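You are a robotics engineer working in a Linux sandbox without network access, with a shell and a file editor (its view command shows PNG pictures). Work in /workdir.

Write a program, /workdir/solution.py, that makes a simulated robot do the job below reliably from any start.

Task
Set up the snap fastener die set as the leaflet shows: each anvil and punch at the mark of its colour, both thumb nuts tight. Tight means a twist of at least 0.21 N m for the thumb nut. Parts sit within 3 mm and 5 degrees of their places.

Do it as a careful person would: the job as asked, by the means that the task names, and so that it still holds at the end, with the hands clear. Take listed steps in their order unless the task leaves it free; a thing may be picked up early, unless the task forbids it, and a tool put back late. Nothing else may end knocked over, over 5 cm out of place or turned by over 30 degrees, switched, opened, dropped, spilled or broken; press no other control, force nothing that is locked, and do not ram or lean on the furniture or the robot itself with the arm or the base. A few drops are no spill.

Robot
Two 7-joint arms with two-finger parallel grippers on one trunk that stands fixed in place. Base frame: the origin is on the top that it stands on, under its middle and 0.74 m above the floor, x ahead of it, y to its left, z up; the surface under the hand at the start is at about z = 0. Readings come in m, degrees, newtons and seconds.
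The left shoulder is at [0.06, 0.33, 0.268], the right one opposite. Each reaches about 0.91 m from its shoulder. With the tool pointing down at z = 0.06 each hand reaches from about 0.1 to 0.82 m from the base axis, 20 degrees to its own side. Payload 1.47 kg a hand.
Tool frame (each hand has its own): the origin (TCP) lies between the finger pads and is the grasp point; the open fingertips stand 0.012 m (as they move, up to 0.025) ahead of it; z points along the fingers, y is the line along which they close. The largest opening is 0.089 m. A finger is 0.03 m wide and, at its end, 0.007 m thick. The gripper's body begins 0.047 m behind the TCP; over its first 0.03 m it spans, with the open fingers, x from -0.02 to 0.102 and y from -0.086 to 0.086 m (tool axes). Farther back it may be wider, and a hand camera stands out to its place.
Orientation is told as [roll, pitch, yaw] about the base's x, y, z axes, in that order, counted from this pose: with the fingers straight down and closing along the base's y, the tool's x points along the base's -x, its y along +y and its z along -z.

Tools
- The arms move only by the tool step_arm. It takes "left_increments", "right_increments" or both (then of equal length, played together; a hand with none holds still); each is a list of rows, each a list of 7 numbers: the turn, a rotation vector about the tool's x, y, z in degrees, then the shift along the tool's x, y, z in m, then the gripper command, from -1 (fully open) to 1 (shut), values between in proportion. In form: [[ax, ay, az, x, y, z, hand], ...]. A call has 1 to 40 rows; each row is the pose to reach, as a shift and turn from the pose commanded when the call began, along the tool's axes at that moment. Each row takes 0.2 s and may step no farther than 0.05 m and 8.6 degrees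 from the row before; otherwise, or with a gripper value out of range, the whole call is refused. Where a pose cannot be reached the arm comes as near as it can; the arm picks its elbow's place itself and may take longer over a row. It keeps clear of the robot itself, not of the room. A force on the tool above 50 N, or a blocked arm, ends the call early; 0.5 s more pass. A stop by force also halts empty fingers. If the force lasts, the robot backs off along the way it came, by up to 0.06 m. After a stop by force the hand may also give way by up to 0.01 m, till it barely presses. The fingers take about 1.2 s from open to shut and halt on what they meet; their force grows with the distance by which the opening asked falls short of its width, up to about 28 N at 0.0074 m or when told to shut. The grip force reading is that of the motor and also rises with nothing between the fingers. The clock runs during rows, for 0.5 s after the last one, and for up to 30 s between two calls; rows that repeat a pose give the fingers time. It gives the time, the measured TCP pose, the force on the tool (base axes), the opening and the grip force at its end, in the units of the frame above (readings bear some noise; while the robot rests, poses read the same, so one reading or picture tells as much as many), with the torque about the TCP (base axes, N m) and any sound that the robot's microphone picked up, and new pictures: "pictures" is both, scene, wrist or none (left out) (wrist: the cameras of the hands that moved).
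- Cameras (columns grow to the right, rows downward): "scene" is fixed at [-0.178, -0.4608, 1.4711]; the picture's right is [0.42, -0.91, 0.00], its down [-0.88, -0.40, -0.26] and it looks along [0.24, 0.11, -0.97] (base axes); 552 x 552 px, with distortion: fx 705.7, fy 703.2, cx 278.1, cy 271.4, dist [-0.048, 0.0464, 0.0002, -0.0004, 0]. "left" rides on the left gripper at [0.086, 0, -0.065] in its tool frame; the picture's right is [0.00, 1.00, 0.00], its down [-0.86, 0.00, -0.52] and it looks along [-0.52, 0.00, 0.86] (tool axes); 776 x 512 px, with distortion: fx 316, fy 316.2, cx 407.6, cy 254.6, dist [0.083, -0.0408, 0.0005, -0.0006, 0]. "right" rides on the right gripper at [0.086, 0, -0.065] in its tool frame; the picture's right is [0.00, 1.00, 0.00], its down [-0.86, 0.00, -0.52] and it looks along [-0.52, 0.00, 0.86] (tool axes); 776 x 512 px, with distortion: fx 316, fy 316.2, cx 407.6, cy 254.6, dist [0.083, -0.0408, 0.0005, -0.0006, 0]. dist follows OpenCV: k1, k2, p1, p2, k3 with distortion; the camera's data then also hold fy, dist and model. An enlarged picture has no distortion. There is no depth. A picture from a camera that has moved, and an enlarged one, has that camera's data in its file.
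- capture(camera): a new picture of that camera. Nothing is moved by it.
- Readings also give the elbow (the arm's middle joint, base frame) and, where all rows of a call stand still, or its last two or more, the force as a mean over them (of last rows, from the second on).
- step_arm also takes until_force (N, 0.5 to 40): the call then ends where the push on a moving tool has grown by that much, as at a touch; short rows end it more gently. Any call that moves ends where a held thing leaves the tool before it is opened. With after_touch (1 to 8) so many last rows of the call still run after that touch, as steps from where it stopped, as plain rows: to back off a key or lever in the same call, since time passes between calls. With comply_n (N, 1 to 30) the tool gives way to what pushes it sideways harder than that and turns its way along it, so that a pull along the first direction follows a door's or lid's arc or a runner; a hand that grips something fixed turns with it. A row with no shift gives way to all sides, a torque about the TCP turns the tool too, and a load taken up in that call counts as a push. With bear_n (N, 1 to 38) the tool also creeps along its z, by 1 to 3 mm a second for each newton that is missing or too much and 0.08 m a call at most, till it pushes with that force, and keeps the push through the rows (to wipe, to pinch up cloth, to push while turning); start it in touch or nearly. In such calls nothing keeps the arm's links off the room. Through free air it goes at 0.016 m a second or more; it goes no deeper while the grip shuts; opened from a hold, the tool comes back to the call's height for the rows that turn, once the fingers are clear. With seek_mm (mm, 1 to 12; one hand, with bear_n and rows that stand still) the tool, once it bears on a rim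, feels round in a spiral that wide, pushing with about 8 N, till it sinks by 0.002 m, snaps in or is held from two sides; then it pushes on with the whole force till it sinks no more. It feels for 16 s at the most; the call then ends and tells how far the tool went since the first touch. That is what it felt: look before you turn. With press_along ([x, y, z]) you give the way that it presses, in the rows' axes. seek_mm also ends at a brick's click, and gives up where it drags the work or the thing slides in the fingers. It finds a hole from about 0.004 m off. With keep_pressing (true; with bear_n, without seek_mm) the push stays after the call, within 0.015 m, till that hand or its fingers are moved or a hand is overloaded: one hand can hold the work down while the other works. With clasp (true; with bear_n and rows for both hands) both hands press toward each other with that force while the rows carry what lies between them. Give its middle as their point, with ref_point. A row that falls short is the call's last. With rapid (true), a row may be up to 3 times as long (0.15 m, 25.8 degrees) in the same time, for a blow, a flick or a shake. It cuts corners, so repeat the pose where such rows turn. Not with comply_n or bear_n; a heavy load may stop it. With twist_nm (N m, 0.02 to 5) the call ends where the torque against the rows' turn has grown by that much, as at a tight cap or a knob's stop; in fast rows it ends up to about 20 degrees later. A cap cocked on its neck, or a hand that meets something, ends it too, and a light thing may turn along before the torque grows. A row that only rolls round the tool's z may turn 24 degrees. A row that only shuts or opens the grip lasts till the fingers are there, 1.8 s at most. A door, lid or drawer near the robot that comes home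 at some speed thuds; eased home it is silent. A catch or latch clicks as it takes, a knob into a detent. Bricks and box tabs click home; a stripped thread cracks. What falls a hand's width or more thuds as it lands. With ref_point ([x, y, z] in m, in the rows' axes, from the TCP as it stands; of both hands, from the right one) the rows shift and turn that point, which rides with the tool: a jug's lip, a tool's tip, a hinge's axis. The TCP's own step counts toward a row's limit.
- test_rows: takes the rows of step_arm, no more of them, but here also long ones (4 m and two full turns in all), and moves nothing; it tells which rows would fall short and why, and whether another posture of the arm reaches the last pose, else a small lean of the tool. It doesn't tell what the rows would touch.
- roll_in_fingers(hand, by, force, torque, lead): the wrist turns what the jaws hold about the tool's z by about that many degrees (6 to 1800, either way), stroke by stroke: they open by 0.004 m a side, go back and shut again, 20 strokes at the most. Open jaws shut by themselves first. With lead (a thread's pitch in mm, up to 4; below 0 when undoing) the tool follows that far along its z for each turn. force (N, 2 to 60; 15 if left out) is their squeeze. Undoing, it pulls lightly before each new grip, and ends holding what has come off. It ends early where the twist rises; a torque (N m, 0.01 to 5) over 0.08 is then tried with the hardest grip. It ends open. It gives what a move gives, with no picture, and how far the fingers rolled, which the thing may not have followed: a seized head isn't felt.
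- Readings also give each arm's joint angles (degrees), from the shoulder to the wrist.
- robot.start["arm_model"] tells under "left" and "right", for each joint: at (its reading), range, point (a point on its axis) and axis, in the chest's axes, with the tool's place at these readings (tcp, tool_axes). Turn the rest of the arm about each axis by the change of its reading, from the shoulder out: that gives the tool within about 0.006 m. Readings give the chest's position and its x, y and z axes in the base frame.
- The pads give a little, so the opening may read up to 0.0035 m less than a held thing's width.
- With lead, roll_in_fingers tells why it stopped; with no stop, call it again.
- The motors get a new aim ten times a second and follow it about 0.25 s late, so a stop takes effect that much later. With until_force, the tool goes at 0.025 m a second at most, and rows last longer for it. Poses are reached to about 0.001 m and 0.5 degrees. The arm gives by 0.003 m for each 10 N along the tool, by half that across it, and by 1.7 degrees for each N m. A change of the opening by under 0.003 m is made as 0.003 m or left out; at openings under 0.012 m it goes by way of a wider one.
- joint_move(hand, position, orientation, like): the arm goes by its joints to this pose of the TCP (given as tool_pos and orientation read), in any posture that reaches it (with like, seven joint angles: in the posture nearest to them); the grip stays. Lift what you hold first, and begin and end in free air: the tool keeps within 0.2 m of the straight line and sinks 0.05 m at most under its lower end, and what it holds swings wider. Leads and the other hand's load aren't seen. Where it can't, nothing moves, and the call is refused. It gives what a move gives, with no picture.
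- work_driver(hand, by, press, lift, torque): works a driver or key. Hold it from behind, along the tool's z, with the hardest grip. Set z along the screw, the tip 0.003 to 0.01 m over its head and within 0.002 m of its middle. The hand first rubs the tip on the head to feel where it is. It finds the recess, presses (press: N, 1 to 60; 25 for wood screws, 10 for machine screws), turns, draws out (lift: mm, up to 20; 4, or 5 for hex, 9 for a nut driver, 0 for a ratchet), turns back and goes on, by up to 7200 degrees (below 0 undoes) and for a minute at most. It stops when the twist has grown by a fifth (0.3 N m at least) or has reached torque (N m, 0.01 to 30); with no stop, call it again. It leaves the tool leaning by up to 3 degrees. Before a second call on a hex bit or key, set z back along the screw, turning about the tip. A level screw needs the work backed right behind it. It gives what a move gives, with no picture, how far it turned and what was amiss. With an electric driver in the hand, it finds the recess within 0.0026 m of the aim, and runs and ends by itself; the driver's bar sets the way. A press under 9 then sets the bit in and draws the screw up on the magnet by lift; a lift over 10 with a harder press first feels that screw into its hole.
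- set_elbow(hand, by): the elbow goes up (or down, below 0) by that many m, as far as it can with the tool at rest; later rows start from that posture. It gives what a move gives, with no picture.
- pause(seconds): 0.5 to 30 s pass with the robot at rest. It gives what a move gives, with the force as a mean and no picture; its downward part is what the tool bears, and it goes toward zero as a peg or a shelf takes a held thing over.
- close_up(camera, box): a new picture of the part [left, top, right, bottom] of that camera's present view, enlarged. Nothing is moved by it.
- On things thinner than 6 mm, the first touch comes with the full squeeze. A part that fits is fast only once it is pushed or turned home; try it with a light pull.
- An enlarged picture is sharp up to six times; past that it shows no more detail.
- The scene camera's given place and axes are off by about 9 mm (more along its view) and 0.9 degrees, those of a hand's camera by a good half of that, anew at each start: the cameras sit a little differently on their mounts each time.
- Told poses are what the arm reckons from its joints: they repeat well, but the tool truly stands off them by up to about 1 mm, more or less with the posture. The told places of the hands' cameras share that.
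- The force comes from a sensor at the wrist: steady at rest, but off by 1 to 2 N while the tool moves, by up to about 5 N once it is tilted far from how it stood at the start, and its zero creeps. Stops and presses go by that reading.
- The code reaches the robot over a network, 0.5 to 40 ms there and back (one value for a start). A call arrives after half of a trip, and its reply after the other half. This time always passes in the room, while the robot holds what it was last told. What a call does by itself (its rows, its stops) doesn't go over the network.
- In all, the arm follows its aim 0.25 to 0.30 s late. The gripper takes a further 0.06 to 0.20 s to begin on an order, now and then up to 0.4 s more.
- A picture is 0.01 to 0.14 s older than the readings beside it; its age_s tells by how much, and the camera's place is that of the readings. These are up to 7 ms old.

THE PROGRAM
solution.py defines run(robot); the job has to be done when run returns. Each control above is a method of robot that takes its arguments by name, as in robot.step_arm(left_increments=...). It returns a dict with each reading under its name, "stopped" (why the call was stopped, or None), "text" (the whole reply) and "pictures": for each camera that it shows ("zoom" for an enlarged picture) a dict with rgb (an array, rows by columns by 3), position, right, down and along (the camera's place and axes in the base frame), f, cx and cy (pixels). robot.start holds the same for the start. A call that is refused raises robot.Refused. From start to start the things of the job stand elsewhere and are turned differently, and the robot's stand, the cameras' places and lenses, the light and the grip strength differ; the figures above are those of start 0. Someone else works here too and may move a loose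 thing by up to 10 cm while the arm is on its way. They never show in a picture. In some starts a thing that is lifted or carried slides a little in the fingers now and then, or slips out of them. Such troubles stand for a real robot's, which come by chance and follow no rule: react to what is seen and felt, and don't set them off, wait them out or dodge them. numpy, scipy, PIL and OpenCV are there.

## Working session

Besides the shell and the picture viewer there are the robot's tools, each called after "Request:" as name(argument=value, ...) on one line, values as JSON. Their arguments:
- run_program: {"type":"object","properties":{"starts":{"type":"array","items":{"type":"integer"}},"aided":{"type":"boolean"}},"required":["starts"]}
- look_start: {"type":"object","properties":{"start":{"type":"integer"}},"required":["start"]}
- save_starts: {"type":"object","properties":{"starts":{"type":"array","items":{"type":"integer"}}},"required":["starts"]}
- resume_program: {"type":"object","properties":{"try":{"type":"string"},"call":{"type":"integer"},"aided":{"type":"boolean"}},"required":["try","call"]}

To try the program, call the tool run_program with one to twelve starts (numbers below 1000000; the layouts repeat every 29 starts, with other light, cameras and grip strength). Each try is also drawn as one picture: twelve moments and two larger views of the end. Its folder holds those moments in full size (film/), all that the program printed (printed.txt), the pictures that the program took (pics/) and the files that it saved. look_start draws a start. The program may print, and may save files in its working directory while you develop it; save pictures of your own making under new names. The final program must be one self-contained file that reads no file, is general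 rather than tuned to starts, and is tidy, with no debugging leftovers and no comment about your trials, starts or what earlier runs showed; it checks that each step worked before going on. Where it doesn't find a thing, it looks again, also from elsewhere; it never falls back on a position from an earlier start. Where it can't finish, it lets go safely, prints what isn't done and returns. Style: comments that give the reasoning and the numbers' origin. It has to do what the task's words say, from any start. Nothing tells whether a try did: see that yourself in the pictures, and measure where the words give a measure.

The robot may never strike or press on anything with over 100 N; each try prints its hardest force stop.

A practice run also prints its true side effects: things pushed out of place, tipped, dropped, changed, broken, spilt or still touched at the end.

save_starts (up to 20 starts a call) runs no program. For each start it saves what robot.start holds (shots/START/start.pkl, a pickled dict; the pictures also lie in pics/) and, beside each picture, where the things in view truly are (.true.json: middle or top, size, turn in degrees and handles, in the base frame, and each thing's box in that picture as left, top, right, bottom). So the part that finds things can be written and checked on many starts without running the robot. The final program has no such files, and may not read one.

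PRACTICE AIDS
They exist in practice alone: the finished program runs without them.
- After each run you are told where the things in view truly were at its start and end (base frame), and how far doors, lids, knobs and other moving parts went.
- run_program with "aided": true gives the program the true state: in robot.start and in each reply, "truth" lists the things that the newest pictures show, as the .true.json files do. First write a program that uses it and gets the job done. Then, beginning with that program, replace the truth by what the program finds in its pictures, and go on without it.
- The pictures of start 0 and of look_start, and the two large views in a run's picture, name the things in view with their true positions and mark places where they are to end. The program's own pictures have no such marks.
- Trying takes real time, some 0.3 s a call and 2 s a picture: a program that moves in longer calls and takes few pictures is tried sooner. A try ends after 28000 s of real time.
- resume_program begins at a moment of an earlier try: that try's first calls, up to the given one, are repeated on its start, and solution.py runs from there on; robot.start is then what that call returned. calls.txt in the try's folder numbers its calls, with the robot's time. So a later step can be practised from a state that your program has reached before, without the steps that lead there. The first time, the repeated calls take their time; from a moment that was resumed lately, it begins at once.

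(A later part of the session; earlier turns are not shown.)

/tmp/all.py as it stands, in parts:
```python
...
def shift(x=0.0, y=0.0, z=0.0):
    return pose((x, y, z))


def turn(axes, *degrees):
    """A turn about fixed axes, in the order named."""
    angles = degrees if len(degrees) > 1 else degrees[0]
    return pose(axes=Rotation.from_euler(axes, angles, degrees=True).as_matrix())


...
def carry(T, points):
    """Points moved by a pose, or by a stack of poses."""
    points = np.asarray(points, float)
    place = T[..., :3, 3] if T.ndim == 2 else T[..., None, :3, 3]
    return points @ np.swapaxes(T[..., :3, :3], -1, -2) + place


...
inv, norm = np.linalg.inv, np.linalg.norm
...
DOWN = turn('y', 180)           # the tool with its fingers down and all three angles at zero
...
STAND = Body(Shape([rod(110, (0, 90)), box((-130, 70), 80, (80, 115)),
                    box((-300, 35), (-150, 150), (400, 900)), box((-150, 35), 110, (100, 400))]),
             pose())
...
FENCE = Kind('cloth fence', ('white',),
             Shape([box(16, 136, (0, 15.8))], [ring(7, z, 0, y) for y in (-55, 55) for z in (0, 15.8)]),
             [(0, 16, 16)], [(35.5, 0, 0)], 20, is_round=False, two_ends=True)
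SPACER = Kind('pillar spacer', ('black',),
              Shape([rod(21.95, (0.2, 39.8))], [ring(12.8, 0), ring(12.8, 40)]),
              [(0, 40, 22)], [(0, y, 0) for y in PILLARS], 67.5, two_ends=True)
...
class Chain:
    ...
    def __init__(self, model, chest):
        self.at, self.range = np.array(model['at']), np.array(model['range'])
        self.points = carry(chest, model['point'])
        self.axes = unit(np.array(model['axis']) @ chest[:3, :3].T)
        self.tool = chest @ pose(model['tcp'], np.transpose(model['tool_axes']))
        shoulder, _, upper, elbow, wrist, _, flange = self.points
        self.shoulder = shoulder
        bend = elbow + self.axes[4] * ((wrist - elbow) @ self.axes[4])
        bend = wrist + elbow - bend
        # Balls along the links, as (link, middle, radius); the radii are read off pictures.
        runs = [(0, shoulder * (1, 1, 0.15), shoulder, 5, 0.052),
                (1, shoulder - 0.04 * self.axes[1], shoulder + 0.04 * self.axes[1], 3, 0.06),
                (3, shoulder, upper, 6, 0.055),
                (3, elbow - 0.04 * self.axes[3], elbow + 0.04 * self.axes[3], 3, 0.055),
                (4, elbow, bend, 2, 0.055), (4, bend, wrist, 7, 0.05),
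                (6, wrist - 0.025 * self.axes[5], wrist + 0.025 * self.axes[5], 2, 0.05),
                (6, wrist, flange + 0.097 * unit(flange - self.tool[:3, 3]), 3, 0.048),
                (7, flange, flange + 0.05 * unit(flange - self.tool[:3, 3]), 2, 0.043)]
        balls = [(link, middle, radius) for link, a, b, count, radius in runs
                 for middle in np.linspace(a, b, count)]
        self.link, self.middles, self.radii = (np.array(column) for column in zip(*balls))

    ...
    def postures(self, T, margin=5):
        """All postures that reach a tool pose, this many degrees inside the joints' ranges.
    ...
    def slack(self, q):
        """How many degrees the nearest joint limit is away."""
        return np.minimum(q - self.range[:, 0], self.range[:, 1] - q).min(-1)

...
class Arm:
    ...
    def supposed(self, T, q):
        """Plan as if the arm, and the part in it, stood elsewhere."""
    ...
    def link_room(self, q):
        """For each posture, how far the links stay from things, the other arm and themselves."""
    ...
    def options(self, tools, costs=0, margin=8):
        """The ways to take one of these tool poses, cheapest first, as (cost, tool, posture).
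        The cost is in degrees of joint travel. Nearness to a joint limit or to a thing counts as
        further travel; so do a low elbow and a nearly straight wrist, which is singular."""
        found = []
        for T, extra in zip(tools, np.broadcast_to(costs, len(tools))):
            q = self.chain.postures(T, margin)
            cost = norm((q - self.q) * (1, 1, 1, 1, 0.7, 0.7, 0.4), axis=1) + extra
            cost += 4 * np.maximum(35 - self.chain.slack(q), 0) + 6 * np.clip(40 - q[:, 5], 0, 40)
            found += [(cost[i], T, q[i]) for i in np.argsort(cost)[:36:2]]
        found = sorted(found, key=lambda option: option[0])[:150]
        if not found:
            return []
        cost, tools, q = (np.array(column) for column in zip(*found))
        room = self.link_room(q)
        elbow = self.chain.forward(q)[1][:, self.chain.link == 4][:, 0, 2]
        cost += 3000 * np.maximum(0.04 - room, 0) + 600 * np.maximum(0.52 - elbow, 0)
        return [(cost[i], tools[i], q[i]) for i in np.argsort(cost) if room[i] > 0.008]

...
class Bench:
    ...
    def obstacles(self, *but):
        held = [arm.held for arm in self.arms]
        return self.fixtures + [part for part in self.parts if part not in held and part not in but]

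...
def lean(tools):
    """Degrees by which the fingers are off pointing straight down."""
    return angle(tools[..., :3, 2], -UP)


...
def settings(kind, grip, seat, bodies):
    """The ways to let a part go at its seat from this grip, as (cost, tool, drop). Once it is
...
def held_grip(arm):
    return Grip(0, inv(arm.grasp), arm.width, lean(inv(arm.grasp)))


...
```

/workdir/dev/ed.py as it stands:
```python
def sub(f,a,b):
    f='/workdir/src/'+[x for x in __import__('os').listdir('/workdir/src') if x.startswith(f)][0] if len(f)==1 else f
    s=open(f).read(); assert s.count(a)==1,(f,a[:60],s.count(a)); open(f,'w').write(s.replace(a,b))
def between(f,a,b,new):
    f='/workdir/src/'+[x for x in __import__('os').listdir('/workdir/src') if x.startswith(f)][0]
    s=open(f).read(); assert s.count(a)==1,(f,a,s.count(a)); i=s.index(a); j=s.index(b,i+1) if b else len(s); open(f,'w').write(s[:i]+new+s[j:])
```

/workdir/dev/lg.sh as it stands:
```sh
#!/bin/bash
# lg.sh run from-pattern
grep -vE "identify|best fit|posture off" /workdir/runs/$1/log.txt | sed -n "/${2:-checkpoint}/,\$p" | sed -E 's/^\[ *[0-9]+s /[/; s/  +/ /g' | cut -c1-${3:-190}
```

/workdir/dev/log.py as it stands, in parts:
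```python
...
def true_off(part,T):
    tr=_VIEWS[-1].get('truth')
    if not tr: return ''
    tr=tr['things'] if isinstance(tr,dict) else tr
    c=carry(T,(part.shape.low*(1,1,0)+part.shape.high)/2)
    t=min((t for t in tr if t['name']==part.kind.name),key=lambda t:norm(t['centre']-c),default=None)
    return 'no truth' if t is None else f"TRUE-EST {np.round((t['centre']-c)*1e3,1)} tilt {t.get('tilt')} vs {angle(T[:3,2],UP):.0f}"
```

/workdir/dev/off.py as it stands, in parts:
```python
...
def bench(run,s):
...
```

View /workdir/runs/016_start9/film.png

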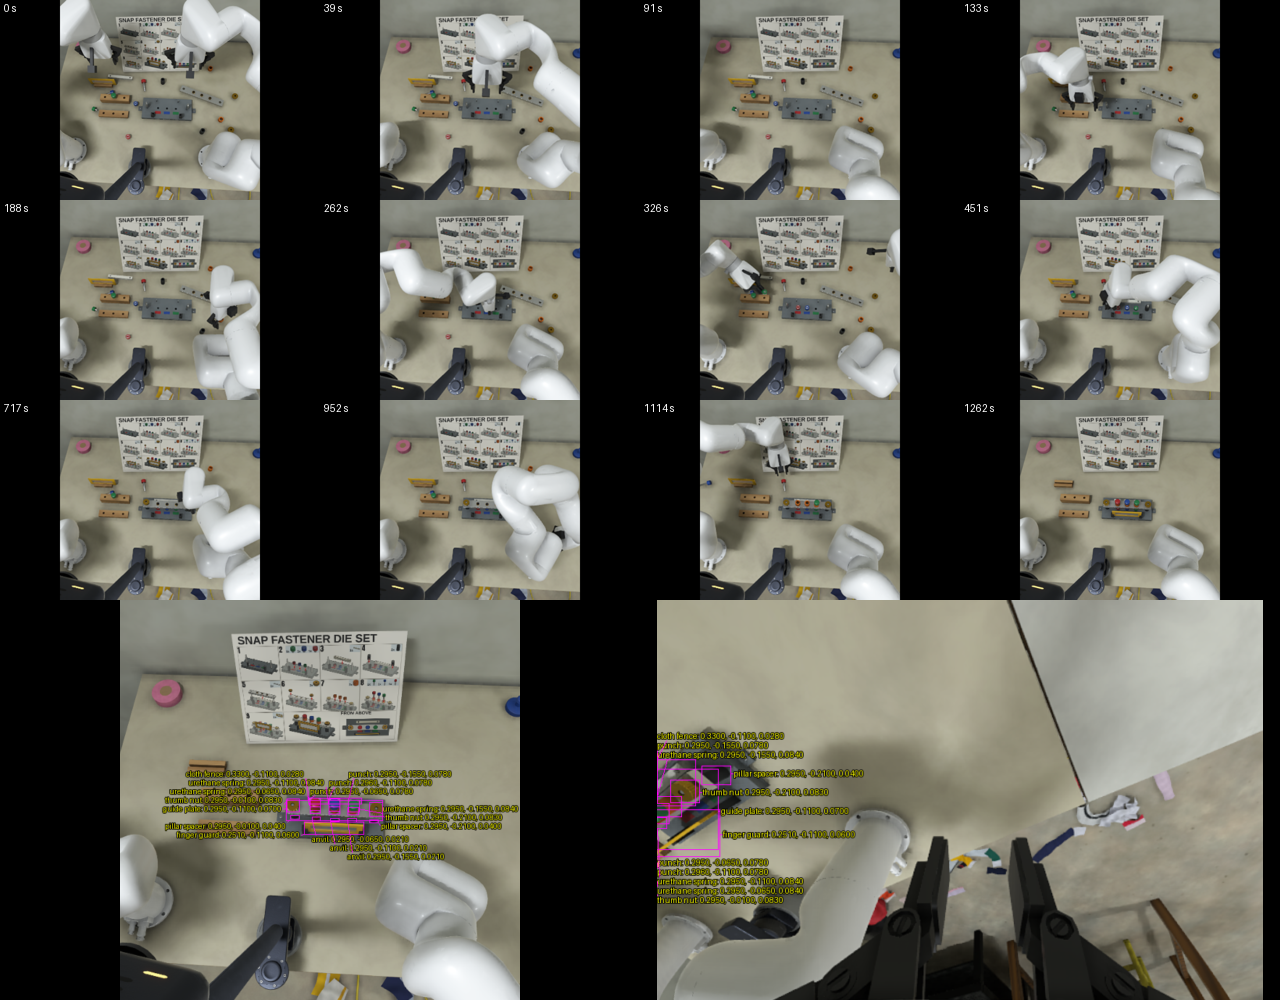

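```bash
cd /workdir/dev; cat > t33.py <<'E'
from off import *
for run,ck,kind in(('016_start0',238,SPACER),('016_start1',240,FENCE),('016_start1',302,SPACER)):
    b=bench(run,ck); arm=b.arms[1]; part=arm.held
    print(run,ck,part,arm.q,arm.T[:3,3]); 
    seat=b.shoe.T@kind.seats[0]; print('seat',seat[:3,3])
    S=settings(kind,held_grip(arm),seat,b.obstacles()); print(len(S),[(round(c),d) for c,_,d in S[:5]])
    for c,tool,drop in S[:24:3]:
        out=[]
        for T in (shift(z=kind.entry+0.03)@tool,tool):
            q=arm.chain.postures(T,5)
            if len(q):
                r=arm.link_room(q); good=q[:,5]>0; i=np.argmax(r-(~good)); out.append((len(q),int((r>0.008).sum()),round(r[i]*1e3),q[i].round(0).tolist()))
            else: out.append(None)
        print(out)
print(arm.chain.range)
E
python3 t33.py; sed -n 296,322p ../runs/016_start1/replies.txt | cut -c1-260
```

```text
016_start0 238 black pillar spacer [  6.8 -20.2  -9.4 156.4  -4.7  43.8 -13.4] [ 0.38 -0.34  0.12]
seat [ 0.25 -0.31  0.02]
24 [(0, np.float64(0.0)), (0, np.float64(0.0)), (0, np.float64(0.0)), (0, np.float64(0.0)), (0, np.float64(0.0))]
[(173, 100, 43, [16.0, -64.0, -9.0, 171.0, -9.0, 73.0, -1.0]), (102, 70, 42, [59.0, -11.0, -46.0, 156.0, 165.0, -33.0, -169.0])]
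[(161, 88, 42, [48.0, -76.0, -36.0, 169.0, -35.0, 85.0, -19.0]), (92, 60, 40, [70.0, -15.0, -54.0, 157.0, 158.0, -34.0, 155.0])]
[(175, 102, 43, [16.0, -64.0, -9.0, 171.0, -8.0, 73.0, -91.0]), (102, 70, 43, [47.0, -9.0, -37.0, 156.0, 170.0, -33.0, 95.0])]
[(161, 100, 42, [23.0, -66.0, -16.0, 171.0, -15.0, 74.0, -130.0]), (106, 74, 43, [-45.0, -11.0, 45.0, 156.0, -166.0, -33.0, 17.0])]
[(165, 8, 17, [1.0, -64.0, 5.0, 172.0, 4.0, 72.0, 167.0]), (106, 74, 25, [47.0, -9.0, -36.0, 156.0, 170.0, -33.0, 5.0])]
[(161, 87, 29, [-2.0, -64.0, 8.0, 171.0, 8.0, 73.0, 119.0]), (106, 74, 36, [47.0, -9.0, -36.0, 156.0, 170.0, -33.0, -40.0])]
[(165, 102, 43, [16.0, -64.0, -9.0, 171.0, -8.0, 73.0, 89.0]), (92, 74, 43, [47.0, -9.0, -36.0, 156.0, 170.0, -33.0, -85.0])]
[(161, 102, 42, [-6.0, -65.0, 11.0, 171.0, 11.0, 73.0, 26.0]), (92, 62, 42, [70.0, -15.0, -54.0, 157.0, 158.0, -34.0, -115.0])]
016_start1 240 white cloth fence [-75.3  40.7 143.3 170.1 -31.8  48.5 140.8] [ 0.13 -0.09  0.1 ]
seat [ 0.33 -0.16  0.02]
4 [(26, np.float64(0.003)), (26, np.float64(0.003)), (99, np.float64(0.0)), (99, np.float64(0.0))]
[(140, 88, 43, [120.0, -84.0, -76.0, 148.0, -75.0, 92.0, -1.0]), (135, 91, 43, [119.0, -82.0, -86.0, 150.0, -83.0, 85.0, -1.0])]
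[(153, 103, 43, [-5.0, -22.0, 37.0, 159.0, 20.0, 40.0, 104.0]), (150, 108, 43, [-13.0, -11.0, 45.0, 161.0, 17.0, 27.0, 107.0])]
016_start1 302 black pillar spacer [   0.7  -37.4   30.2  152.5 -116.7  -26.3   76.8] [ 0.3  -0.04  0.23]
seat [ 0.29 -0.26  0.02]
24 [(0, np.float64(0.0)), (0, np.float64(0.0)), (0, np.float64(0.0)), (0, np.float64(0.0)), (0, np.float64(0.0))]
[(167, 101, 43, [35.0, -46.0, -18.0, 163.0, -15.0, 62.0, -91.0]), (164, 116, 43, [34.0, -30.0, -23.0, 172.0, -19.0, 37.0, -91.0])]
[(153, 101, 42, [52.0, -52.0, -33.0, 162.0, -28.0, 67.0, -124.0]), (150, 114, 42, [50.0, -35.0, -43.0, 171.0, -36.0, 41.0, -124.0])]
[(154, 88, 42, [-4.0, -47.0, 20.0, 163.0, 17.0, 63.0, 152.0]), (151, 103, 42, [-7.0, -31.0, 31.0, 172.0, 25.0, 38.0, 149.0])]
[(153, 87, 42, [-4.0, -47.0, 20.0, 163.0, 17.0, 63.0, 107.0]), (158, 110, 43, [-7.0, -31.0, 31.0, 172.0, 25.0, 38.0, 104.0])]
[(158, 100, 43, [35.0, -46.0, -18.0, 163.0, -15.0, 62.0, 89.0]), (152, 116, 43, [34.0, -30.0, -23.0, 172.0, -19.0, 37.0, 89.0])]
[(152, 98, 43, [-4.0, -47.0, 20.0, 163.0, 17.0, 63.0, 17.0]), (150, 102, 43, [-8.0, -31.0, 31.0, 172.0, 25.0, 38.0, 14.0])]
[(160, 94, 43, [35.0, -46.0, -18.0, 163.0, -15.0, 62.0, -1.0]), (156, 108, 43, [34.0, -30.0, -23.0, 172.0, -19.0, 37.0, -1.0])]
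[(153, 87, 43, [94.0, -94.0, -56.0, 157.0, -59.0, 106.0, -1.0]), (150, 102, 43, [86.0, -96.0, -78.0, 165.0, -80.0, 99.0, -4.0])]
[[-175.  175.]
 [-116.  118.]
 [-175.  175.]
 [  -3.  181.]
 [-175.  175.]
 [ -95.  178.]
 [-175.  175.]]
296 right close_up  [None, None, None, None] None []
297 right step_arm {'right_increments': (1, [0.0, 0.0, -0.0, 0.0002, 0.0007, 0.0153, 0.1892])} [[0.1634, -0.1828, 0.0951], [-0.1, 0.1, 0.2], [-0.03, -0.05, 0.02], 0.0361] None []
298 right step_arm {'right_increments': (2, [0.0, 0.0, -0.0, 0.0, 0.0, 0.045, 0.1892]), 'until_force': 6} [[0.1638, -0.1831, 0.0497], [0.0, 0.4, 0.3], [-0.08, -0.04, 0.01], 0.0361] None []
299 right step_arm {'right_increments': (2, [0.0, 0.0, -0.0, 0.0, 0.0, 0.0, 1.0])} [[0.1638, -0.1831, 0.0496], [0.2, 0.2, 0.4], [-0.05, 0.0, 0.02], 0.0221] None []
300 right step_arm {'right_increments': (5, [0.0, 0.0, -0.0, 0.0, 0.0, -0.07, 1.0])} [[0.1632, -0.1828, 0.1198], [0.3, 0.1, 0.1], [-0.04, 0.01, 0.02], 0.0221] None []
301 right joint_move  [[0.1631, -0.183, 0.1705], [0.0, 0.3, 0.2], [-0.07, -0.03, 0.02], 0.0221] None []
302 right joint_move  [[0.3041, -0.0414, 0.2331], [1.8, -0.7, 1.6], [-0.07, 0.27, 0.17], 0.0221] None []
303 right joint_move  [[0.3356, 0.1333, 0.2024], [1.5, -1.2, 1.4], [0.0, 0.2, 0.2], 0.0221] None []
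304 right joint_move  [[0.2842, 0.2664, 0.1116], [1.3, -1.1, 1.3], [0.0, 0.21, 0.15], 0.0221] None []
305 right step_arm {'right_increments': (2, [0.0, 0.0, 0.0, -0.0252, -0.0252, 0.0351, 1.0])} [[0.2841, 0.2659, 0.0621], [1.6, -0.8, 1.7], [-0.05, 0.27, 0.17], 0.0221] None []
306 right step_arm {'right_increments': (1, [0.0, 0.0, 0.0, -0.0111, -0.0111, 0.0154, 1.0]), 'until_force': 4} [[0.2848, 0.266, 0.0414], [1.5, -0.6, 2.3], [-0.03, 0.26, 0.17], 0.0221] stopped in row 1 (right hand): the force on the tool changed by as much as w
307 right step_arm {'right_increments': (2, [0.0, 0.0, 0.0, 0.0, 0.0, 0.0, 0.1892])} [[0.2848, 0.266, 0.0414], [1.7, -0.8, 1.9], [-0.05, 0.28, 0.19], 0.0361] None []
308 right step_arm {'right_increments': (3, [0.0, 0.0, 0.0, 0.0, 0.0, -0.02, 0.1892])} [[0.2737, 0.2572, 0.0551], [1.6, -0.6, 1.8], [-0.06, 0.25, 0.14], 0.0361] None []
309 right step_arm {'right_increments': (1, [0.0, 0.0, 0.0, 0.0, 0.0, -0.035, 0.1892])} [[0.255, 0.24, 0.0795], [1.2, -0.7, 1.4], [-0.01, 0.18, 0.13], 0.0361] None []
310 right joint_move  [[0.2555, 0.2394, 0.2798], [1.8, -0.9, 1.7], [-0.03, 0.27, 0.17], 0.0361] None []
311 right joint_move  [[0.4725, 0.0215, 0.2519], [1.2, 0.3, 1.1], [-0.12, 0.2, -0.05], 0.0361] None []
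312 right joint_move  [[0.5336, -0.2639, 0.2725], [-0.3, 1.3, -0.1], [-0.28, -0.05, -0.03], 0.0361] None []
313 right joint_move  [[0.4094, -0.5647, 0.4314], [-1.4, 1.3, -1.0], [-0.34, -0.15, 0.2], 0.0361] None []
314 right joint_move  [[0.1601, -0.6197, 0.5298], [0.2, 0.2, 0.3], [-0.06, 0.0, 0.02], 0.0361] None []
315 right joint_move  [[0.1559, -0.6353, 0.4357], [0.2, 0.2, 0.2], [-0.05, 0.0, 0.01], 0.0361] None []
316 right joint_move  [[0.1604, -0.6198, 0.33], [0.1, 0.3, 0.4], [-0.05, -0.02, 0.03], 0.0361] None []
317 left joint_move  [[0.3627, 0.3322, 0.1746], [-0.2, -0.4, -0.3], [0.03, 0.01, -0.03], 0.0232] None []
318 left close_up  [None, None, None, None] None []
319 left joint_move  [[0.3617, 0.229, 0.1754], [0.2, -0.1, -0.1], [0.0, 0.07, 0.0], 0.0232] None []
320 left close_up  [None, None, None, None] None []
321 left joint_move  [[0.305, 0.284, 0.3298], [0.1, -0.2, -0.5], [0.02, 0.06, -0.02], 0.0232] None []
322 left capture {'camera': 'left'} [None, None, None, None] None ['taken']
```

```bash
cd /workdir; dev/lg.sh 016_start9 "checkpoint" 150 | grep -vE "checkpoint|  shoe| shoe 0" | sed -E 's/ moved.*//; s/ change .*//; s/ force .*//; s/score //; s/TRUE-EST//' | sed -n '12,200p'
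```

```text
[c166 #57] hover red anvil 0.88  [ 0.2 -1.6 0. ] tilt 0 vs 0
[c174 #57] insert red anvil left cost 34 drop 1.8 lean 0
[c175 #58] held red anvil 0.76 0.76  [ 0.1 -1.6 0.1] tilt 0 vs 0
[c178 #59] held red anvil 0.85 0.85  [-0.2 -2. 0.5] tilt 1 vs 0
[c180 #59] down: height 2.3 drop 1.8 off [0.48 0.21]
[c184 #60] seated red anvil 0.99 [ 0.09 -0.11 -0. 0.13 0.31 -0.25] True
[c189 #60] pick green anvil left handover cost 381 slant 90 width 10 gap 0.007 lean 0
[c191 #61] hover green anvil 0.72  [ 1. 0.1 -0. ] tilt 90 vs 90
[c196 #62] held green anvil 0.81 0.81  [ 1.3 0.4 -0.6] tilt 90 vs 90
[c206 #63] held green anvil 0.91 0.91  [ 0.2 -0.4 0. ] tilt 45 vs 45
[c206 #63] handover green anvil at [0.34 0.12 0.13] leans 45.0 45.116163278886454 cost 38.90063506181669
[c208 #64] hover green anvil 0.94  [ 0.3 0.5 -0. ] tilt 45 vs 45
[c218 #64] insert green anvil right cost 34 drop 1.8 lean 0
[c219 #65] held green anvil 0.74 0.74  [-0.5 -0.6 -0.2] tilt 0 vs 0
[c222 #66] held green anvil 0.74 0.74  [-0.6 -0.9 0.2] tilt 0 vs 0
[c224 #66] down: height 1.9 drop 1.8 off [-0.01 -0.42]
[c228 #67] seated green anvil 1.0 [-0.21 -0.19 -0. 0.01 -0.55 -0.57] True
[c236 #67] pick white cloth fence left direct cost 104 slant 0 width 16 gap 0.007 lean 0
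[c238 #68] hover white cloth fence 0.99  [ 0.9 -1.3 0.1] tilt 0 vs 0
[c245 #68] insert white cloth fence left cost 4 drop 0.0 lean 0
[c246 #69] held white cloth fence 0.93 0.93  [ 0. -1.7 -0.5] tilt 0 vs 0
[c249 #70] held white cloth fence 0.98 0.98  [ 0.2 -0.9 -0.4] tilt 0 vs 0
[c251 #70] down: height -0.4 drop 0.0 off [-0.04 -0.17]
[c255 #71] seated white cloth fence 0.97 [ 0.17 0.05 0.12 0.13 0.39 -0.66] True
[c257 #71] pick black pillar spacer left direct cost 28 slant 0 width 22 gap 0.007 lean 0
[c259 #72] hover black pillar spacer 0.82  [ 0.3 -0.7 0. ] tilt 0 vs 0
[c264 #72] insert black pillar spacer left cost 0 drop 0.0 lean 0
[c265 #73] held black pillar spacer 0.98 0.98  [-0.2 -1.2 0.1] tilt 0 vs 0
[c268 #74] held black pillar spacer 0.94 0.94  [-0.5 -1.2 0.7] tilt 0 vs 0
[c270 #74] down: height -0.4 drop 0.0 off [-0.17 -0.17]
[c274 #75] seated black pillar spacer 0.94 [-1.49 0.67 -0. -0.42 -0.58 -1.25] True
[c279 #75] pick black pillar spacer right direct cost 118 slant 20 width 22 gap 0.007 lean 20
[c281 #76] hover black pillar spacer 0.98  [-0.1 0.2 0.2] tilt 0 vs 1
[c287 #76] insert black pillar spacer right cost 50 drop 0.0 lean 20
[c288 #77] held black pillar spacer 1.0 1.0  [ 0.3 -0.7 -0.1] tilt 0 vs 1
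[c291 #78] held black pillar spacer 0.92 0.92  [-0. -0.4 0.3] tilt 1 vs 1
[c293 #78] down: height -0.5 drop 0.0 off [0.52 0.66]
[c297 #79] seated black pillar spacer 0.94 [-1.61 -0.72 -0. 0.62 -0.04 -0.72] True
[c300 #79] pick white guide plate right direct cost 21 slant 0 width 36 gap 0.007 lean 0
[c302 #80] hover white guide plate 0.83  [-0.2 -0.4 0.7] tilt 0 vs 0
[c307 #80] insert white guide plate right cost 0 drop 0.0 lean 0
[c308 #81] held white guide plate 0.85 0.85  [ 0. -0. 0.2] tilt 0 vs 0
[c311 #82] held white guide plate 0.84 0.84  [ 0.4 -0.1 -0.2] tilt 0 vs 0
[c313 #82] down: height -0.2 drop 0.0 off [ 0.11 -0.27]
[c317 #83] seated white guide plate 0.81 [ 0.02 -0.12 -0.19 0.4 0.22 0.22] True
[c320 #83] pick yellow thumb nut right direct cost 57 slant 10 width 30 gap 0.007 lean 10
[c322 #84] hover yellow thumb nut 0.87  [-0.2 -0.2 0.6] tilt 0 vs 1
[c328 #84] insert yellow thumb nut right cost 25 drop 0.0 lean 10
[c329 #85] held yellow thumb nut 0.96 0.96  [0.7 1. 0.5] tilt 0 vs 0
[c332 #86] held yellow thumb nut 0.95 0.95  [1.1 0.6 0.6] tilt 1 vs 0
[c334 #86] down: height 6.6 drop 0.0 off [ 0.83 -0.3 ]
[c335 #86] seek: height -2.1 off [-0.47 -0.2 ]
[c339 #87] seated yellow thumb nut 0.87 [-0.13 -0.62 -0. -1.02 -0.2 -0.66] True
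[c341 #87] pick yellow thumb nut right direct cost 12 slant 0 width 30 gap 0.007 lean 0
[c343 #88] hover yellow thumb nut 0.87  [0.6 0.1 0.9] tilt 0 vs 0
[c348 #88] insert yellow thumb nut right cost 0 drop 0.0 lean 0
[c349 #89] held yellow thumb nut 0.92 0.92  [-0. 0.2 0.2] tilt 0 vs 1
[c352 #90] held yellow thumb nut 0.98 0.98  [-0. 0.2 1. ] tilt 0 vs 1
[c354 #90] down: height 5.8 drop 0.0 off [-0.36 -0.22]
[c355 #90] seek: height -2.0 off [0.04 0.18]
[c359 #91] seated yellow thumb nut 0.92 [-0.33 -0.38 -0. -0.58 0.28 0.46] True
[c361 #91] pick yellow thumb nut right None cost 6 slant 0 width 30 gap 0.007 lean 0
[c363 #92] hover yellow thumb nut 0.89  [0.6 0.3 0.9] tilt 0 vs 0
[c367 #92] roll None [ 0.08 -0.15 -4.25]
[c368 #92] roll None [ 0.61 -0.08 -7.54]
[c369 #92] roll the twist at the wrist rose to the torque asked for [ 0.15 0.13 -10.44]
[c373 #93] seated yellow thumb nut 0.86 [-0.2 -0.3 0. 0.06 0.21 -0.35] True
[c376 #93] pick yellow thumb nut right None cost 6 slant 0 width 30 gap 0.007 lean 0
[c378 #94] hover yellow thumb nut 0.86  [0.3 0.3 0.1] tilt 0 vs 0
[c382 #94] roll None [-0.83 0.41 -2.75]
[c383 #94] roll None [-0.75 0.3 -4.54]
[c384 #94] roll the twist at the wrist rose to the torque asked for [-0.43 -0.23 -6.05]
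[c388 #95] seated yellow thumb nut 0.91 [-0.1 -0.46 0. -1.03 -0.84 -0.34] True
[c393 #95] pick orange urethane spring right direct cost 18 slant 0 width 25 gap 0.007 lean 0
[c395 #96] hover orange urethane spring 0.95  [-0.4 0.9 0.4] tilt 0 vs 1
[c400 #96] refused joint_move right it found no way there; nothing
[c400 #96] refused joint_move right it found no way there; nothing
[c400 #96] refused joint_move right it found no way there; nothing
[c400 #96] refused joint_move right it found no way there; nothing
[c400 #96] refused joint_move right it found no way there; nothing
[c400 #96] refused joint_move right it found no way there; nothing
[c400 #96] TROUBLE orange urethane spring it cannot be seated from this grip ~~~~~~~~~~~^^^^^^^^^^^^^
[c413 #98] examine orange [ 0.42 -0.5 0.02] [array([ 0.43, -0.5 , 0.01])] orange urethane spring
[c415 #98] pick orange urethane spring right direct cost 194 slant 30 width 25 gap 0.007 lean 30
[c417 #99] hover orange urethane spring 0.96  [ 0.7 -0.3 0.5] tilt 0 vs 1
[c423 #99] refused joint_move right it found no way there; nothing
[c423 #99] refused joint_move right it found no way there; nothing
[c425 #99] insert orange urethane spring right cost 78 drop 0.0 lean 30
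[c426 #100] held orange urethane spring 0.92 0.92  [1.1 0.2 0.2] tilt 0 vs 0
[c429 #101] held orange urethane spring 1.0 1.0  [1.4 0.4 0.2] tilt 0 vs 0
[c431 #101] down: height -0.5 drop 0.0 off [ 0.21 -0.04]
[c435 #102] seated orange urethane spring 0.97 [ 0.17 -1.05 0. 1.07 0.14 -0.85] True
[c439 #102] pick orange urethane spring right direct cost 18 slant 0 width 25 gap 0.007 lean 0
[c441 #103] hover orange urethane spring 0.87  [0.4 1. 0.6] tilt 0 vs 0
[c449 #103] insert orange urethane spring right cost 0 drop 0.0 lean 0
[c450 #104] held orange urethane spring 0.88 0.88  [-0.8 1.2 1.2] tilt 0 vs 1
[c453 #105] held orange urethane spring 0.97 0.97  [-0.3 1.8 2. ] tilt 1 vs 0
[c455 #105] down: height 3.5 drop 0.0 off [0.38 0.04]
[c456 #105] seek: height -1.4 off [ 0.98 -1.66]
[c460 #106] seated orange urethane spring 0.92 [-0.74 -0.07 -0. 1.25 -0.24 -0.05] True
[c462 #106] pick orange urethane spring right direct cost 18 slant 0 width 25 gap 0.007 lean 0
[c464 #107] hover orange urethane spring 0.95  [0. 0.6 0.5] tilt 0 vs 1
[c470 #107] insert orange urethane spring right cost 0 drop 0.0 lean 0
[c471 #108] held orange urethane spring 0.97 0.97  [0.4 1.6 1.6] tilt 0 vs 1
[c474 #109] held orange urethane spring 0.91 0.91  [0.4 1.9 1.9] tilt 1 vs 0
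[c476 #109] down: height 3.5 drop 0.0 off [-0.2 0.71]
[c477 #109] seek: height -1.5 off [-1.2 -1.79]
[c481 #110] seated orange urethane spring 0.97 [-0.22 0.06 -0. -0.17 -0.33 -0.47] True
[c487 #110] pick green punch left direct cost 49 slant 0 width 25 gap 0.007 lean 0
[c489 #111] hover green punch 0.94  [ 0.9 -1.1 -0.3] tilt 0 vs 1
[c495 #111] insert green punch left cost 4 drop 0.0 lean 0
[c496 #112] held green punch 0.85 0.85  [-1.1 -1. -0.9] tilt 1 vs 1
[c499 #113] held green punch 0.89 0.89  [-0.6 -0.5 -1.1] tilt 1 vs 0
[c501 #113] down: height 1.0 drop 0.0 off [ 0.34 -0.2 ]
[c505 #114] seated green punch 0.9 [-0.48 0.69 0. -0.62 -1.26 1.16] True
[c508 #114] pick blue punch left aside cost 600 slant 90 width 68 gap 0.007 lean 0
[c510 #115] hover blue punch 0.77  [ 0.8 -0.7 -0.8] tilt 81 vs 80
[c526 #117] examine blue [0.42 0.43 0.02] [array([0.42, 0.43, 0.02])] blue punch
[c530 #117] pick red punch left direct cost 202 slant 60 width 25 gap 0.007 lean 18
[c532 #118] hover red punch 0.81  [-0.5 -0.7 0.3] tilt 81 vs 80
[c539 #118] insert red punch left cost 154 drop 0.0 lean 60
[c540 #119] held red punch 0.78 0.78  [-0.9 -0.8 -0.3] tilt 3 vs 2
[c543 #120] held red punch 0.88 0.88  [-0.5 -1.1 0.2] tilt 1 vs 1
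[c545 #120] down: height 6.9 drop 0.0 off [ 0.58 -0.67]
[c546 #120] seek: height -0.2 off [ 0.98 -0.17]
[c550 #121] seated red punch 0.66 [-0.01 0.29 -0. 1.08 -0.77 0.8 ] True
[c555 #121] pick blue punch left direct cost 217 slant 50 width 25 gap 0.007 lean 30
[c557 #122] hover blue punch 0.99  [ 0.7 -0.4 0.1] tilt 81 vs 81
[c565 #122] insert blue punch left cost 160 drop 0.0 lean 50
[c566 #123] held blue punch 1.0 1.0  [-1.1 -1.9 0.3] tilt 1 vs 1
[c569 #124] held blue punch 0.99 0.99  [-0.3 -1.2 0.2] tilt 1 vs 0
[c571 #124] down: height 1.0 drop 0.0 off [ 0.56 -0.32]
[c575 #125] seated blue punch 0.99 [ 0.23 0.03 -0. 0.92 -0.42 0.31] True
[c578 #125] pick yellow finger guard left direct cost 22 slant 0 width 5 gap 0.007 lean 0
[c580 #126] hover yellow finger guard 0.99  [ 0.9 -0. -0.6] tilt 0 vs 1
[c587 #126] insert yellow finger guard left cost 5 drop 0.0 lean 0
[c588 #127] held yellow finger guard 0.92 0.92  [-0.1 -0.6 -0.7] tilt 1 vs 1
[c591 #128] held yellow finger guard 0.74 0.74  [-0. 1. -2.3] tilt 0 vs 2
[c593 #128] down: height 35.5 drop 0.0 off [ 0.5 -0.18]
[c594 #128] seek: height 18.5 off [ 0. -5.18]
[c596 #128] insert yellow finger guard left cost 80 drop 5.4 lean 1
[c597 #129] far 0.91 [ 0.04 -7.53 -0.12 -1.28 -0.06 0.34]
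[c597 #129] held yellow finger guard 0.55 0.91  [ 0.5 -1. -0.5] tilt 8 vs 8
[c598 #129] insert yellow finger guard left cost 71 drop 0.0 lean 6
[c599 #130] held yellow finger guard 0.9 0.9  [ 0.1 -0.6 0.1] tilt 1 vs 1
[c602 #131] held yellow finger guard 0.92 0.92  [ 0.3 -0.1 -0.6] tilt 1 vs 0
[c604 #131] down: height 10.7 drop 0.0 off [-0.06 0.15]
[c605 #131] seek: height 9.5 off [ 0.14 -1.25]
[c609 #132] seated yellow finger guard 0.73 [-0.23 -0.72 0.57 0.5 0.32 0.09] True
[c620 #134] END []
```

```bash
cd /workdir/dev; cat > e2.py <<'E'
from ed import *
sub('c',"""        self.at, self.range = np.array(model['at']), np.array(model['range'])
""","""        self.at, self.range = np.array(model['at']), np.array(model['range'])
        self.range[5, 0] = 5        # the wrist is singular when straight, so it stays bent one way
""")
sub('d',"""            cost += 4 * np.maximum(35 - self.chain.slack(q), 0) + 6 * np.clip(40 - q[:, 5], 0, 40)
""","""            cost += 4 * np.maximum(35 - self.chain.slack(q), 0) + np.maximum(np.abs(q[:, 2]) - 60, 0)
""")
sub('d',"further travel; so do a low elbow and a nearly straight wrist, which is singular.","further travel; so do a low elbow and a twisted upper arm.")
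E
python3 e2.py; cat > t34.py <<'E'
from off import *
b=bench('016_start0',225); arm=b.arms[1]; c=arm.chain; b.parts=[]; b.fixtures=[STAND]
rng=np.random.default_rng(0); R=[]
sh,_,_,el,wr,_,fl=c.points; print(norm(fl-c.tool[:3,3]), norm(np.cross(wr-fl,c.tool[:3,2])), (c.tool[:3,3]-wr)@c.tool[:3,2])
with arm.other.supposed(*arm.other.parked):
  for i in range(2500):
    r=rng.choice([rng.uniform(0.05,0.3),rng.uniform(0.6,0.85)]); a=rng.uniform(-1,1.1)
    T=shift(0.06+r*np.cos(a),-0.33+r*np.sin(a),rng.uniform(0.02,0.15))@turn('zyz',rng.uniform(0,360),rng.choice([0,rng.uniform(0,60)]),rng.uniform(0,360))@DOWN
    v=carry(inv(T),c.shoulder)+(0,0,0.269); span=np.hypot(np.hypot(v[0],v[1])-0.076,v[2])
    o=arm.options([T]); R.append((span,bool(o),c.slack(o[0][2]) if o else 0,lean(T)))
R=np.array(R)
for lo in list(np.arange(0.06,0.28,0.01))+list(np.arange(0.55,0.69,0.01)):
    m=(R[:,0]>=lo)&(R[:,0]<lo+0.01); u=m&(R[:,3]<1); print(round(lo,2),m.sum(),R[m,1].mean().round(2),R[u,1].mean().round(2),np.median(R[m,2]).round())
E
python3 t34.py 2>&1 | grep -v Warn | tail -40
```

```text
  m=(R[:,0]>=lo)&(R[:,0]<lo+0.01); u=m&(R[:,3]<1); print(round(lo,2),m.sum(),R[m,1].mean().round(2),R[u,1].mean().round(2),np.median(R[m,2]).round())
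  ret = ret.dtype.type(ret / rcount)
0.14980003337783337 0.07599130537276481 0.24671519999999997
0.06 42 0.0 0.0 0.0
0.07 49 0.0 0.0 0.0
0.08 42 0.02 0.0 0.0
0.09 56 0.02 0.0 0.0
0.1 70 0.0 0.0 0.0
0.11 64 0.0 0.0 0.0
0.12 71 0.01 0.0 0.0
0.13 62 0.02 0.0 0.0
0.14 68 0.15 0.09 0.0
0.15 67 0.51 0.55 8.0
0.16 49 0.71 0.88 8.0
0.17 50 0.84 0.97 8.0
0.18 51 0.86 0.97 8.0
0.19 41 0.93 1.0 11.0
0.2 54 0.91 1.0 12.0
0.21 46 0.93 1.0 14.0
0.22 52 0.96 1.0 17.0
0.23 40 0.9 1.0 18.0
0.24 26 0.88 1.0 20.0
0.25 16 0.94 1.0 21.0
0.26 19 0.89 1.0 23.0
0.27 9 1.0 nan 25.0
0.28 6 1.0 nan 27.0
0.55 40 1.0 1.0 46.0
0.56 42 1.0 1.0 47.0
0.57 49 1.0 1.0 48.0
0.58 48 1.0 1.0 50.0
0.59 46 1.0 1.0 55.0
0.6 53 1.0 1.0 55.0
0.61 37 1.0 1.0 56.0
0.62 47 1.0 1.0 55.0
0.63 47 1.0 1.0 50.0
0.64 46 0.8 0.96 38.0
0.65 40 0.3 0.28 0.0
0.66 44 0.0 0.0 0.0
0.67 45 0.0 0.0 0.0
0.68 52 0.0 0.0 0.0
```

```bash
cd /workdir/dev; sed -i 's/(0,0,0.269)/(0,0,0.247)/; s/np.arange(0.06,0.28,0.01)/np.arange(0.12,0.22,0.01)/; s/np.arange(0.55,0.69,0.01)/np.arange(0.62,0.67,0.01)/' t34.py; python3 t34.py 2>/dev/null | tail -15
```

```text
0.13 61 0.16 0.09 0.0
0.14 46 0.67 0.78 8.0
0.15 53 0.79 0.93 8.0
0.16 51 0.88 0.97 8.0
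0.17 42 0.88 1.0 8.0
0.18 43 0.91 1.0 10.0
0.19 50 0.94 1.0 12.0
0.2 43 0.95 1.0 14.0
0.21 51 0.92 1.0 16.0
0.62 57 1.0 1.0 54.0
0.63 38 1.0 1.0 47.0
0.64 45 0.91 0.92 36.0
0.65 41 0.0 0.0 0.0
0.66 46 0.0 0.0 0.0
0.67 48 0.0 0.0 0.0
```

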